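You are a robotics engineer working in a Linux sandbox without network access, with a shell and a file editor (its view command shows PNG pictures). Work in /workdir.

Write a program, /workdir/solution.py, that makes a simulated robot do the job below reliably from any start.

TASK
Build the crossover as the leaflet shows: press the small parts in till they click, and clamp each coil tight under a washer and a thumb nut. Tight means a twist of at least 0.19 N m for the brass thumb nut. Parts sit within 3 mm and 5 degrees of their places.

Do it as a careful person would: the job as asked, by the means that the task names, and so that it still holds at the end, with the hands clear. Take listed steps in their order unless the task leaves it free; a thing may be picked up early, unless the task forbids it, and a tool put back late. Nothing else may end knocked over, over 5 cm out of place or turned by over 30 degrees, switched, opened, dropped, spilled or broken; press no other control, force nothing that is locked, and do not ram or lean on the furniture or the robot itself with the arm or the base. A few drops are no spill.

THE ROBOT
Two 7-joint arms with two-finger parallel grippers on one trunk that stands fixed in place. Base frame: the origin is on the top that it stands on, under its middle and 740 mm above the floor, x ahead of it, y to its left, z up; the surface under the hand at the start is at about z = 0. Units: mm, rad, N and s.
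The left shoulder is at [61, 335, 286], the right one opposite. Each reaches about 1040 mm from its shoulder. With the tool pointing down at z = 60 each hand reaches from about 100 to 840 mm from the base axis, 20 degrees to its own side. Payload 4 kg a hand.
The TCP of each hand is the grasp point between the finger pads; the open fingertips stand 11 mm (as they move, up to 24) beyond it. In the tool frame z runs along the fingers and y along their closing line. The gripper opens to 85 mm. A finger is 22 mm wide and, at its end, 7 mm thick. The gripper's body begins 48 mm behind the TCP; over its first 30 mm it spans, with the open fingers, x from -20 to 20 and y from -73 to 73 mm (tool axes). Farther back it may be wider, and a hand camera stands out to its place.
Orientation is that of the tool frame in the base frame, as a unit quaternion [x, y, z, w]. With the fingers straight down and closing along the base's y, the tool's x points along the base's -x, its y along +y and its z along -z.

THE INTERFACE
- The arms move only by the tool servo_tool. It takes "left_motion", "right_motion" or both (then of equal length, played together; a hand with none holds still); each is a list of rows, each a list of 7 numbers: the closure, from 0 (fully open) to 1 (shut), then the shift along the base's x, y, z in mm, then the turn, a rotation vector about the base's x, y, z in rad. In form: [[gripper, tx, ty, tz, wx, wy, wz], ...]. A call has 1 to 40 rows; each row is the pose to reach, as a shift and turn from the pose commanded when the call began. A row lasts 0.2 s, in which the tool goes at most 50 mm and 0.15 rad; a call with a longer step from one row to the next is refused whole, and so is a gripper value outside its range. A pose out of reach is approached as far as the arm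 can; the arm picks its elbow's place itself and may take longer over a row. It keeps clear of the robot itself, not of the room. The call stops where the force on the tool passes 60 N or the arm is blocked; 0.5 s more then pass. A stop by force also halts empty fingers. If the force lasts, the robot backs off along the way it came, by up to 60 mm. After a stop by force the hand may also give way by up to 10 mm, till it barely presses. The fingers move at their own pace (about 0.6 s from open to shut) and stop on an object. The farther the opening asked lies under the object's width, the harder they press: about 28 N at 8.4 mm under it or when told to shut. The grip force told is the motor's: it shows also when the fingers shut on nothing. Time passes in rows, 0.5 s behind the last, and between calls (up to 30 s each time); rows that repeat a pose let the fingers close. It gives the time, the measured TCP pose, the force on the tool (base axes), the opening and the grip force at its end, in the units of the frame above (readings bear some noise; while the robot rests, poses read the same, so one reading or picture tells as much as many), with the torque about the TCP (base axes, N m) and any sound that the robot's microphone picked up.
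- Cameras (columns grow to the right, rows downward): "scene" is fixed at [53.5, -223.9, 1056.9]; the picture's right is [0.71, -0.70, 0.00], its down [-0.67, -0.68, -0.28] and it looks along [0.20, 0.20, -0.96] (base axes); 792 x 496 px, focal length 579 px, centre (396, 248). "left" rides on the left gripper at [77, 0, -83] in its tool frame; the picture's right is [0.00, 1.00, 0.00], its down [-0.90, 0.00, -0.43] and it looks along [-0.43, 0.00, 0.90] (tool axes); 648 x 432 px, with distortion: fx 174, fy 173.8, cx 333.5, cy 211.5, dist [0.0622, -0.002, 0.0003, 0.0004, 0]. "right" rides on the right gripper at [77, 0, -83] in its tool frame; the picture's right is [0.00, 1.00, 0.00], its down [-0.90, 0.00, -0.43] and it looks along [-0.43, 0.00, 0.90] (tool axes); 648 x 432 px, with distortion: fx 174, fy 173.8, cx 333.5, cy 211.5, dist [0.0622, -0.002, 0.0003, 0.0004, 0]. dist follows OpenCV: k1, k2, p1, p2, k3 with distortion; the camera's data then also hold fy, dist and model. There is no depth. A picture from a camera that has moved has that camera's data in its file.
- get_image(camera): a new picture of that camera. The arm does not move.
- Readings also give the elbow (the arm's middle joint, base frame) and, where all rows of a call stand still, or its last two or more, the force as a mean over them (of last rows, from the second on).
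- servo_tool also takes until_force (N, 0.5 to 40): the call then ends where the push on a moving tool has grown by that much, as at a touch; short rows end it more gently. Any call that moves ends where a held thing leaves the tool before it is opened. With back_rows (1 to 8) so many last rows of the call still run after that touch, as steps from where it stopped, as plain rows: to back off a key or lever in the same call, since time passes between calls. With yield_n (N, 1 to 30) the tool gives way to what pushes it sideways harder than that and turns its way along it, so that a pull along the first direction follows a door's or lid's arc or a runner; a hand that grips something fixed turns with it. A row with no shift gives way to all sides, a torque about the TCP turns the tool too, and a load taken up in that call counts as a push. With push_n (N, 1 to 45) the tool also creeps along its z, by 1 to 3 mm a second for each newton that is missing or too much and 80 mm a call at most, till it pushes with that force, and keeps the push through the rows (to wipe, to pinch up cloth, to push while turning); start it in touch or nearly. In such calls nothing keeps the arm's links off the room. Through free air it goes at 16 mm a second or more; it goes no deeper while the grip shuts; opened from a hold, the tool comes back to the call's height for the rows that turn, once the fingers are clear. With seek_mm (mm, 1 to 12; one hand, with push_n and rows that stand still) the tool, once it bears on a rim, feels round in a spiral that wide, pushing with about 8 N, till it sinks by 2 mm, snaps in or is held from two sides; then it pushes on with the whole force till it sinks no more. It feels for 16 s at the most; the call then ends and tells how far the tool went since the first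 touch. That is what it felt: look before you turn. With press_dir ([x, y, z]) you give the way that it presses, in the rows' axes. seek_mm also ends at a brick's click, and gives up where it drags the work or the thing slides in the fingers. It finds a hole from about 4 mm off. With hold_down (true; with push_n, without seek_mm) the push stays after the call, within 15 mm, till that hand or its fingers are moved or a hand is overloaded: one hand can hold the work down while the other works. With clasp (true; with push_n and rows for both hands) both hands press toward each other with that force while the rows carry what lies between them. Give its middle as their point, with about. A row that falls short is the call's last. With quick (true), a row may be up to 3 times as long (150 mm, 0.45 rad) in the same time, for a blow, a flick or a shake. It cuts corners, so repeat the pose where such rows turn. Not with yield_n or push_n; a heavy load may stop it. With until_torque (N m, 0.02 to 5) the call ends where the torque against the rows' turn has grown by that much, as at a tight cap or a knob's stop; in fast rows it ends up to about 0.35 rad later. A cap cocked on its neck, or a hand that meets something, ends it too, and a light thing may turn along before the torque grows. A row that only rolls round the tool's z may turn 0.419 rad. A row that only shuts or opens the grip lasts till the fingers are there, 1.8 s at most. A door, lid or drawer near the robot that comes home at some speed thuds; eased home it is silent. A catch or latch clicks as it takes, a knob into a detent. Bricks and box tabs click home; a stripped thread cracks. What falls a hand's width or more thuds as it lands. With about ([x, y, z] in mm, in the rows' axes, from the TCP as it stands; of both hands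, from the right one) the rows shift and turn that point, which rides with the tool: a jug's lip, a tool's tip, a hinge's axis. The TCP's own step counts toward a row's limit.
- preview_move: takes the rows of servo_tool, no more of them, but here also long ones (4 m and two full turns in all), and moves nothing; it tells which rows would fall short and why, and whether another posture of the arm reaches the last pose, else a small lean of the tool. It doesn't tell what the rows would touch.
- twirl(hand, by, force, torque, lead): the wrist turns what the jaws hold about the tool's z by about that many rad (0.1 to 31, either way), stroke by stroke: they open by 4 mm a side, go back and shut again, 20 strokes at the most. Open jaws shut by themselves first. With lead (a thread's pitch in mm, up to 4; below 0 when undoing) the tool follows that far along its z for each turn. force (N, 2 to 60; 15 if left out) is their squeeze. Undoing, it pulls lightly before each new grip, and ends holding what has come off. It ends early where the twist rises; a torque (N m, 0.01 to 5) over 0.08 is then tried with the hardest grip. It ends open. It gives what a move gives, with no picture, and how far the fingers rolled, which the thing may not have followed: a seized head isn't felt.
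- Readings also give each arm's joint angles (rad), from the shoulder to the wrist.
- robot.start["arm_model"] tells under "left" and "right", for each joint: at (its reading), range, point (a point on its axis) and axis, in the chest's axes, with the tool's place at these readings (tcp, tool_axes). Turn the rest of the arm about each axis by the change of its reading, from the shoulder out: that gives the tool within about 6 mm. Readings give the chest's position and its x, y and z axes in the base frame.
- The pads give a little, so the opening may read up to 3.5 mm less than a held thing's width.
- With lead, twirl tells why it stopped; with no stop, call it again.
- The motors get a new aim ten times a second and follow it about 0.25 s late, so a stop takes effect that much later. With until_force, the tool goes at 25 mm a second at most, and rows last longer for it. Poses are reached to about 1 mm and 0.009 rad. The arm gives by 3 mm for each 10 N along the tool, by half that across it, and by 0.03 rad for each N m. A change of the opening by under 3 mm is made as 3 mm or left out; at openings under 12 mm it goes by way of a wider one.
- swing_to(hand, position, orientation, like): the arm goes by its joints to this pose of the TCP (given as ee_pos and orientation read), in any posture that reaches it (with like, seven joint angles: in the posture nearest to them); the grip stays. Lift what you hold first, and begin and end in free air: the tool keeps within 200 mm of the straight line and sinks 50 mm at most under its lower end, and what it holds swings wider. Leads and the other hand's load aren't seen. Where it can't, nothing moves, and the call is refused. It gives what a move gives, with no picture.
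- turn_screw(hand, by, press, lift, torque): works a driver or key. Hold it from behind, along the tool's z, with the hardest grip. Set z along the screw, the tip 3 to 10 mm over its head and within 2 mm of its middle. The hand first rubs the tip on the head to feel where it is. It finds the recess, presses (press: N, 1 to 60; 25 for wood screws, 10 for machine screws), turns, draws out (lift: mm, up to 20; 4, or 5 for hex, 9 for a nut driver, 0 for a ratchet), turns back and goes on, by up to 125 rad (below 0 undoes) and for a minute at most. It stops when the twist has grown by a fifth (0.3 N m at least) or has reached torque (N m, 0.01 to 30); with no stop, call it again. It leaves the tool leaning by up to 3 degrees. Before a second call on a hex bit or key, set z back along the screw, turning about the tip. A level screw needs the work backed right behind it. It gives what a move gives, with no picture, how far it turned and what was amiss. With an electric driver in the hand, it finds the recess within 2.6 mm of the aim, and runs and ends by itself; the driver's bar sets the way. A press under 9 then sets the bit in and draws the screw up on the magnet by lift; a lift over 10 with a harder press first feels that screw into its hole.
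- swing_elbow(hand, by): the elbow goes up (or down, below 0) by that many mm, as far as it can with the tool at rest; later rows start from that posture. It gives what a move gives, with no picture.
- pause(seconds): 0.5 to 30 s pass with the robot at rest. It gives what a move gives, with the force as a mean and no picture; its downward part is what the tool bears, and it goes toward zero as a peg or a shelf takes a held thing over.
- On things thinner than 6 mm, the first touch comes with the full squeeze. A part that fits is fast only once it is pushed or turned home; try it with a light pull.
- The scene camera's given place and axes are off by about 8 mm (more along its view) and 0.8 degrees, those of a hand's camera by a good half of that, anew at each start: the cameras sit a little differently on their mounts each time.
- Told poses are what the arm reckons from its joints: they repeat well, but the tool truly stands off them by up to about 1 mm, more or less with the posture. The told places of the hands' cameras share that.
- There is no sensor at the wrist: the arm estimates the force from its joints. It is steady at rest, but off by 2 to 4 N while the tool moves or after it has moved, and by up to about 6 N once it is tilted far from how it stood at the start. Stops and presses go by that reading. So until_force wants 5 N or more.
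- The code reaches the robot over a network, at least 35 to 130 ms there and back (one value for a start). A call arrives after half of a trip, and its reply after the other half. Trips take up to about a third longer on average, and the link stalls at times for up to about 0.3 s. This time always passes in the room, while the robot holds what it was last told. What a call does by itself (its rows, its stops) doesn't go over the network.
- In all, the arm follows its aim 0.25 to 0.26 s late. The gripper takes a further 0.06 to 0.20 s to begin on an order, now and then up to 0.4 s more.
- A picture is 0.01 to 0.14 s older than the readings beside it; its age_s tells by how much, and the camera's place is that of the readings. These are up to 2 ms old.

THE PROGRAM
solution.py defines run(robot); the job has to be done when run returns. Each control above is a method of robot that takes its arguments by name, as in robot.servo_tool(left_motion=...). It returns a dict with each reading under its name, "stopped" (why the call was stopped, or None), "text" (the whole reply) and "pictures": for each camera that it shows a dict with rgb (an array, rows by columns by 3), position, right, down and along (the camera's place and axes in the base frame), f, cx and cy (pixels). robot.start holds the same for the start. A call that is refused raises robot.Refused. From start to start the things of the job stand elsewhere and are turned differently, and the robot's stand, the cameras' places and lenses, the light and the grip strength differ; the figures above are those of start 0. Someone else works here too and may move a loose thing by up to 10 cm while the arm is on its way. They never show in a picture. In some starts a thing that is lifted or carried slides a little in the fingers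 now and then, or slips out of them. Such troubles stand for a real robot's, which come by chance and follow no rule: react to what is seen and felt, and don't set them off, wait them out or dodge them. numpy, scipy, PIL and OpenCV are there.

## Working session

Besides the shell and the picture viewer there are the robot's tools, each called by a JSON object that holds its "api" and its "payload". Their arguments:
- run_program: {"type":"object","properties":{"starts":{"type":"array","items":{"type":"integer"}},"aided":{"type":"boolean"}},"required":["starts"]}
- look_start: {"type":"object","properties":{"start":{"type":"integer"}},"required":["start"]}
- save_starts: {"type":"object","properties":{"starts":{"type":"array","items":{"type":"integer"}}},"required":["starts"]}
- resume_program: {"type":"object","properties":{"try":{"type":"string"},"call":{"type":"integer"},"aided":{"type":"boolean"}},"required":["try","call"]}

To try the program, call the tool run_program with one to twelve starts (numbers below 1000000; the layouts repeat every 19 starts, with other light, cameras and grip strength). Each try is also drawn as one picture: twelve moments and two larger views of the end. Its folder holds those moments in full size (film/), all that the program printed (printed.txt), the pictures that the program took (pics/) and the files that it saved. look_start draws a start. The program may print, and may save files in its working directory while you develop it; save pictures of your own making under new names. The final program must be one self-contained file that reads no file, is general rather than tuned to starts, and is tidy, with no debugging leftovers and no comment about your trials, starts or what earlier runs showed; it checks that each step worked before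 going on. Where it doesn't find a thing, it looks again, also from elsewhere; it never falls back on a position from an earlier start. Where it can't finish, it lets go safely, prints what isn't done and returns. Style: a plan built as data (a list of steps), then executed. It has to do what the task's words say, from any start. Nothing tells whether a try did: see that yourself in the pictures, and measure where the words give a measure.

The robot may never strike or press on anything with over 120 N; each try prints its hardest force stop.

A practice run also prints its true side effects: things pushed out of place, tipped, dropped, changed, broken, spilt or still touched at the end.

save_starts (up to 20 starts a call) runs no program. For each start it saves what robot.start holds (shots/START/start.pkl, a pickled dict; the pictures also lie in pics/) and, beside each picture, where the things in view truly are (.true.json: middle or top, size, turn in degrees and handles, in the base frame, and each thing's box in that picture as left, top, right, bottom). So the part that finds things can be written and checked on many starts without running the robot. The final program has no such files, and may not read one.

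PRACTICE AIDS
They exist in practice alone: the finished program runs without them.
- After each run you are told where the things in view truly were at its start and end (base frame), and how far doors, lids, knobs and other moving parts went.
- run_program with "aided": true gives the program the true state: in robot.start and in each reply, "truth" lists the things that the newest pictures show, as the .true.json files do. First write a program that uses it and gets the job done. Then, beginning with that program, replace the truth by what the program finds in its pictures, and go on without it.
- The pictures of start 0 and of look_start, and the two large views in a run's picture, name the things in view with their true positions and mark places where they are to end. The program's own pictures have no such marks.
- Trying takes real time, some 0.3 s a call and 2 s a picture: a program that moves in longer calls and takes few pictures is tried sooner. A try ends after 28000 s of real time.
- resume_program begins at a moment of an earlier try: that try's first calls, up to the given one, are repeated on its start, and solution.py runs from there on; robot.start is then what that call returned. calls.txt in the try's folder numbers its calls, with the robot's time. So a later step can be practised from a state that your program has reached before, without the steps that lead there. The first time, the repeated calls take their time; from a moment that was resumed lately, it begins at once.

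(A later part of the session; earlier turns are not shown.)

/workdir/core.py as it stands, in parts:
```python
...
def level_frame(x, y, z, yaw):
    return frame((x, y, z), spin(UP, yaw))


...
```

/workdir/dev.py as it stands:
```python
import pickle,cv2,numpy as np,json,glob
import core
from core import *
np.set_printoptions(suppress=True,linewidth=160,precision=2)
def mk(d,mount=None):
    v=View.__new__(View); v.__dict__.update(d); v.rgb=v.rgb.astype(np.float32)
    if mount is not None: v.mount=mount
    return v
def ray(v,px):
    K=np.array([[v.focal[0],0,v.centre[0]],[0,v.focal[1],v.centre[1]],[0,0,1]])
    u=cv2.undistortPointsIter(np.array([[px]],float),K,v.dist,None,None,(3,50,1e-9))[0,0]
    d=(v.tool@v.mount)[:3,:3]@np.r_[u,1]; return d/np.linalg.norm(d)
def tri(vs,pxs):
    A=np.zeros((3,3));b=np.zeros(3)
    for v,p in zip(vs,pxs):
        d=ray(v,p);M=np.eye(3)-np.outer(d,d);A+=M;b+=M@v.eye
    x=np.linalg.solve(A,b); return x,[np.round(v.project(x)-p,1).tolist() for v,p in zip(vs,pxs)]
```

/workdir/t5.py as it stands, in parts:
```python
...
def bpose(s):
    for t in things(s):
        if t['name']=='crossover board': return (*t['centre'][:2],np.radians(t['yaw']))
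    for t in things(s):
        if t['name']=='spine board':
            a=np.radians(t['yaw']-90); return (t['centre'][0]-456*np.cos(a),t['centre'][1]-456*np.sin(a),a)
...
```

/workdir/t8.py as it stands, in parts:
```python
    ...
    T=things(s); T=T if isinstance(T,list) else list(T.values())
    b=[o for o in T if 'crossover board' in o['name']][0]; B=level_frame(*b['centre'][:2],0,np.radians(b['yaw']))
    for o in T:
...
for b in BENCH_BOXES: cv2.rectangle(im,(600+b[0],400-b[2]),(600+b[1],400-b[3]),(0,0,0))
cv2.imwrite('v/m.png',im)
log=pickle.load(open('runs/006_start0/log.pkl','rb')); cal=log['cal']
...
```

View /workdir/v/m.png

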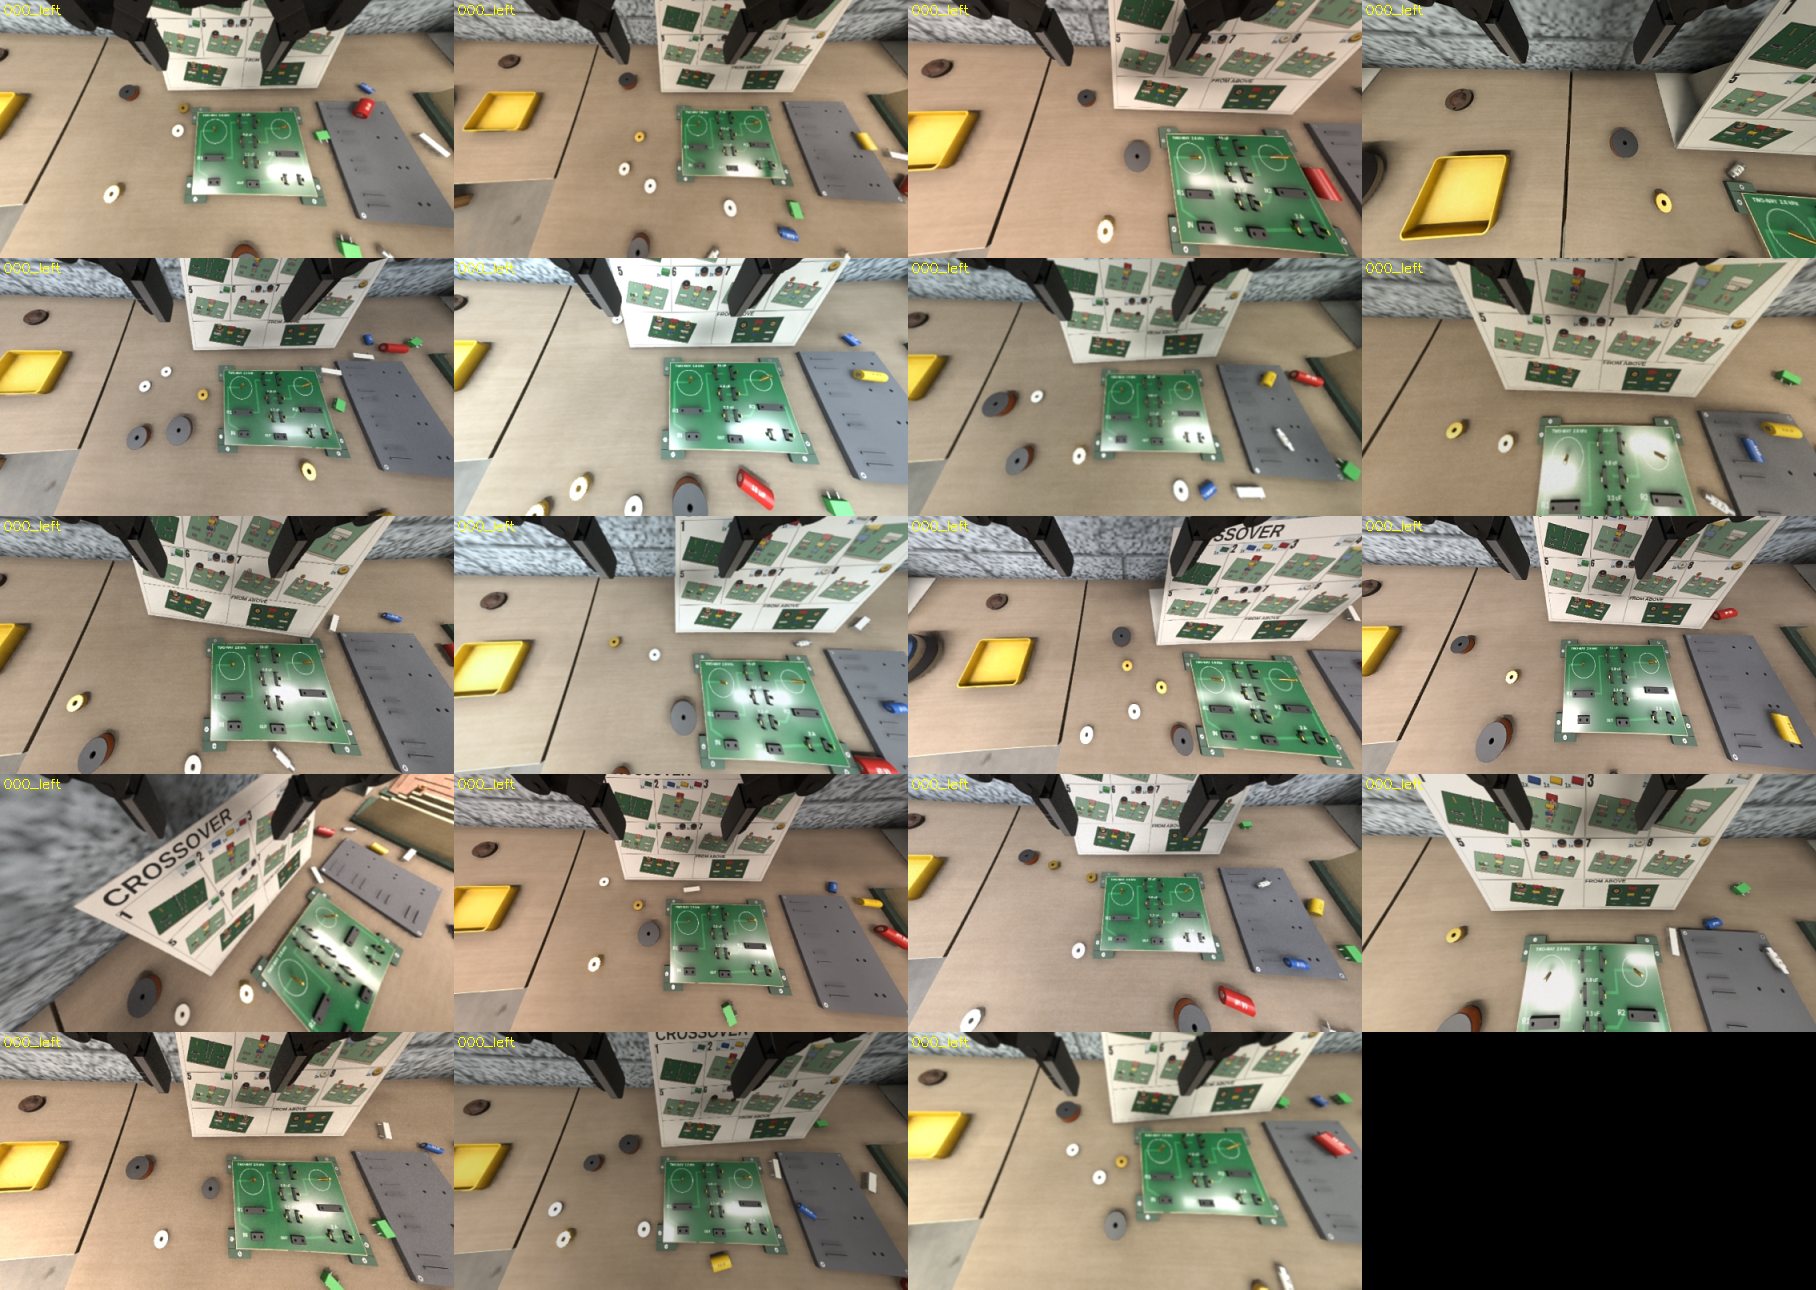

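View /workdir/v/m2.png

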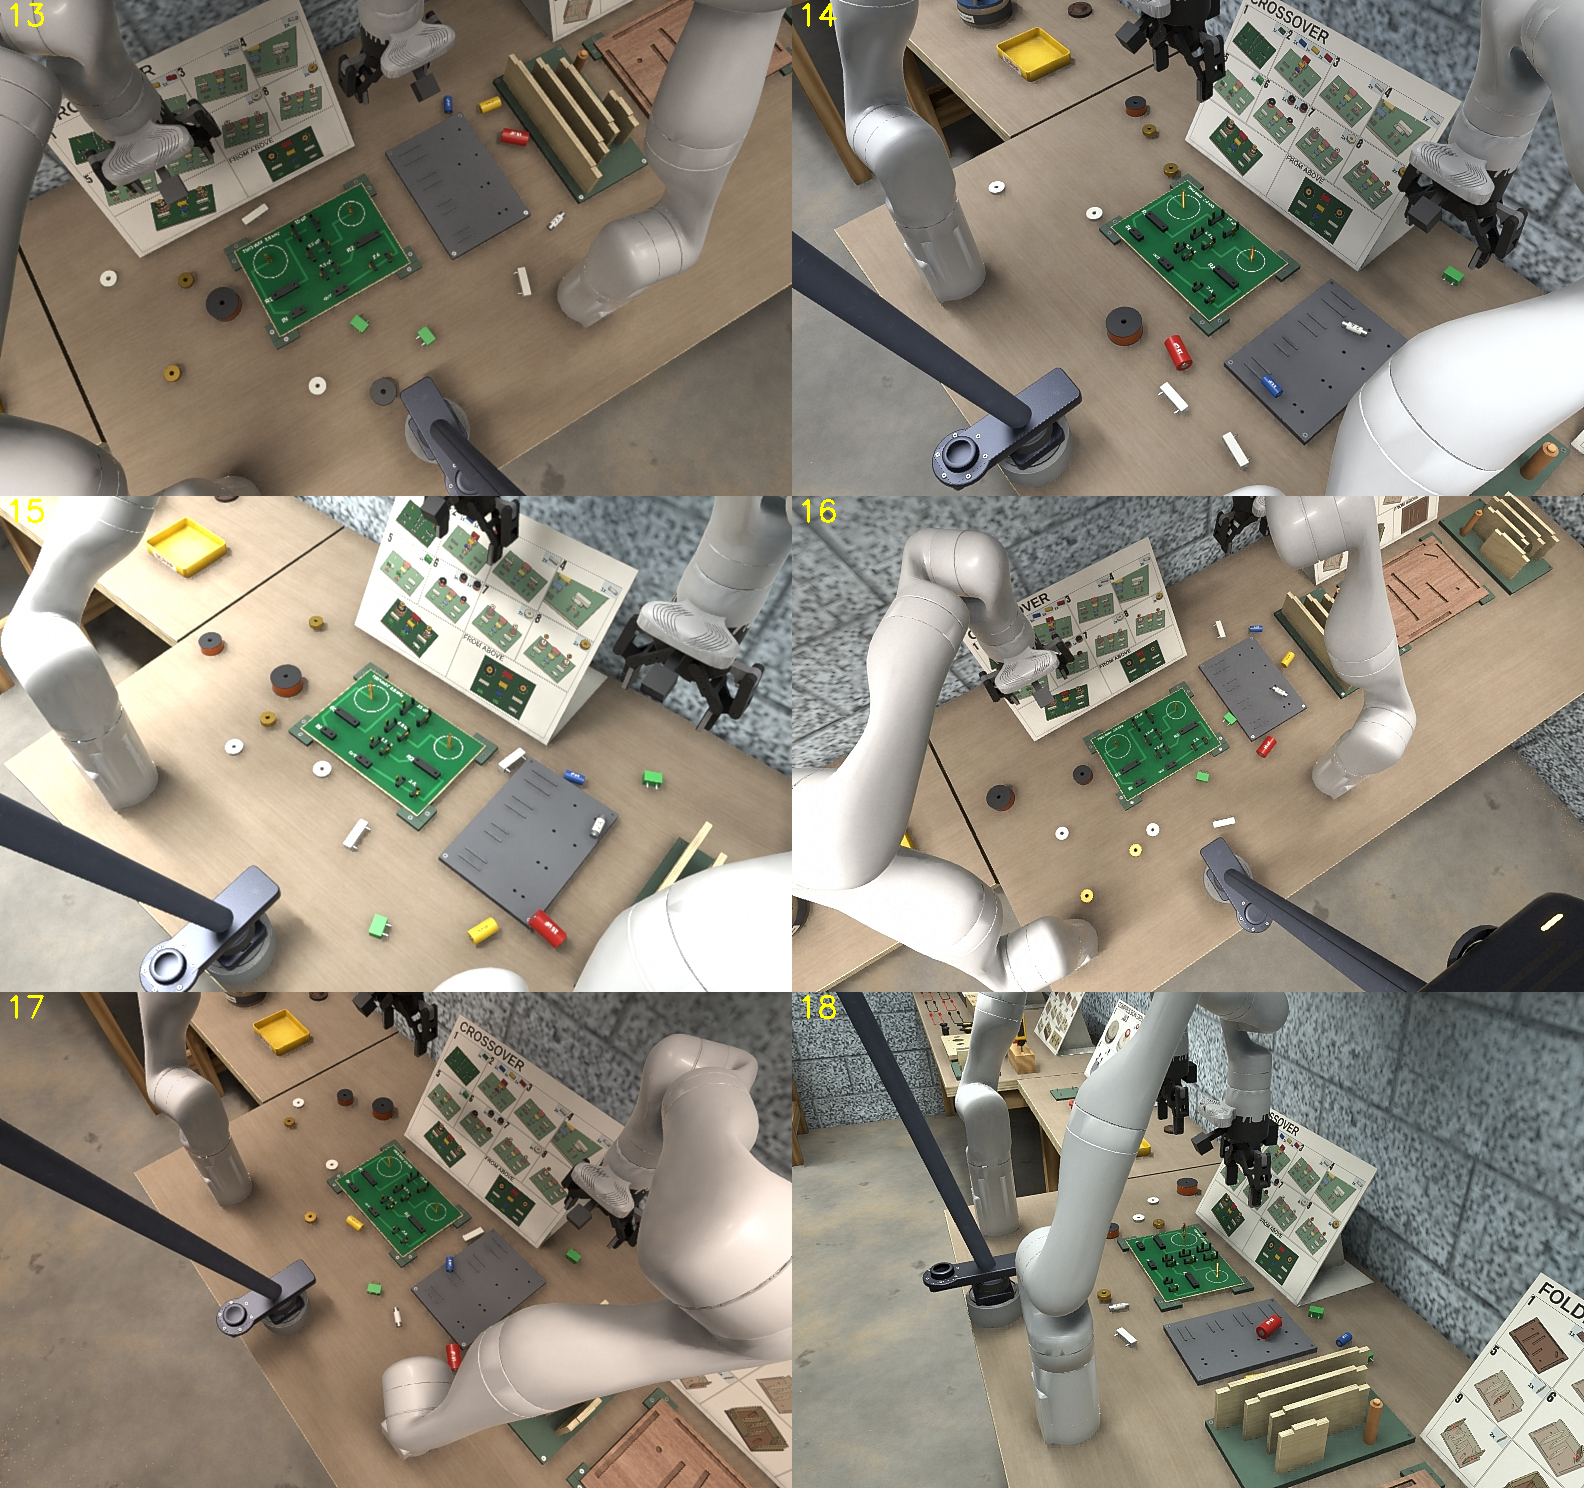

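```bash
cd /workdir && python3 - <<'E'
s=open('t8.py').read()
s=s.replace("b=[o for o in T if 'crossover board' in o['name']][0]; B=level_frame(*b['centre'][:2],0,np.radians(b['yaw']))","bp=bpose(s); B=level_frame(bp[0],bp[1],0,bp[2]); b={'yaw':np.degrees(bp[2])}")
s=s.replace("cv2.imwrite('v/m.png',im)","cv2.imwrite('v/a.png',cv2.resize(im,None,fx=.7,fy=.7))").replace('v/m2.png','v/b.png')
open('t8.py','w').write(s)
E
python3 t8.py
```

```text
0 16 leaflet [ -7. 250. 133.] 1.0 [420.0, 193.0, 265.0]
    1 {'name': 'red capacitor', 'centre': [306.0, -364.0, 13.0], 'size': [46.0, 26.0, 26.0], 'yaw': -52.0, 'tilt': 27, 'foot_top_z': [-5.0, 30.0], 'box': [553, 168, 572, 191]}
1 16 leaflet [ 20. 243. 133.] 0.0 [420.0, 193.0, 265.0]
    2 {'name': 'red capacitor', 'centre': [395.0, -23.0, 13.0], 'size': [46.0, 26.0, 26.0], 'yaw': 1.0, 'tilt': 153, 'foot_top_z': [-5.0, 30.0], 'box': [469, 269, 496, 295]}
2 16 leaflet [-35. 237. 133.] -1.0 [420.0, 193.0, 265.0]
    3 {'name': 'red capacitor', 'centre': [431.0, -85.0, 13.0], 'size': [46.0, 26.0, 26.0], 'yaw': -177.0, 'tilt': 135, 'foot_top_z': [-6.0, 31.0], 'box': [455, 268, 476, 290]}
3 16 leaflet [  0. 249. 133.] 0.0 [420.0, 193.0, 265.0]
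    4 {'name': 'red capacitor', 'centre': [543.0, -326.0, 13.0], 'size': [46.0, 26.0, 26.0], 'yaw': 84.0, 'tilt': 130, 'foot_top_z': [-5.0, 31.0], 'box': [383, 201, 403, 216]}
4 16 leaflet [ -9. 249. 133.] 1.0 [420.0, 193.0, 265.0]
5 16 leaflet [-20. 227. 133.] 1.0 [420.0, 193.0, 265.0]
7 16 leaflet [-12. 245. 133.] -2.0 [420.0, 193.0, 265.0]
    8 {'name': 'cartridge fuse', 'centre': [233.0, 17.0, 6.0], 'size': [38.0, 12.0, 12.0], 'yaw': 51.0, 'tilt': 132, 'foot_top_z': [-2.0, 15.0], 'box': [364, 287, 375, 310]}
8 16 leaflet [-75. 228. 133.] -9.0 [420.0, 193.0, 265.0]
    9 {'name': 'red capacitor', 'centre': [257.0, -92.0, 13.0], 'size': [46.0, 26.0, 26.0], 'yaw': 90.0, 'tilt': 9, 'foot_top_z': [-2.0, 28.0], 'box': [498, 258, 531, 281]}
9 16 leaflet [ 24. 254. 133.] 0.0 [420.0, 193.0, 265.0]
10 16 leaflet [ -5. 227. 133.] 3.0 [420.0, 193.0, 265.0]
11 16 leaflet [ 36. 239. 133.] -3.0 [420.0, 193.0, 265.0]
12 16 leaflet [  6.28 251.73 133.  ] 0.0 [420.0, 193.0, 265.0]
13 16 leaflet [-59. 254. 133.] 0.0 [420.0, 193.0, 265.0]
    15 {'name': 'red capacitor', 'centre': [285.0, -298.0, 20.0], 'size': [46.0, 26.0, 26.0], 'yaw': 91.0, 'tilt': 19, 'foot_top_z': [0.0, 40.0], 'box': [528, 413, 567, 452]}
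15 16 leaflet [-16. 249. 133.] 1.0 [420.0, 193.0, 265.0]
16 16 leaflet [-28. 251. 133.] 1.0 [420.0, 193.0, 265.0]
    17 {'name': 'red capacitor', 'centre': [200.0, -281.0, 13.0], 'size': [46.0, 26.0, 26.0], 'yaw': 57.0, 'tilt': 9, 'foot_top_z': [-2.0, 28.0], 'box': [446, 352, 462, 379]}
    17 {'name': 'cartridge fuse', 'centre': [167.0, -151.0, 6.0], 'size': [38.0, 12.0, 12.0], 'yaw': 62.0, 'tilt': 160, 'foot_top_z': [-2.0, 14.0], 'box': [393, 315, 402, 336]}
18 16 leaflet [  6. 227. 133.] 5.0 [420.0, 193.0, 265.0]
[-389. -314.    4.] [414. 263.  25.] 262
```

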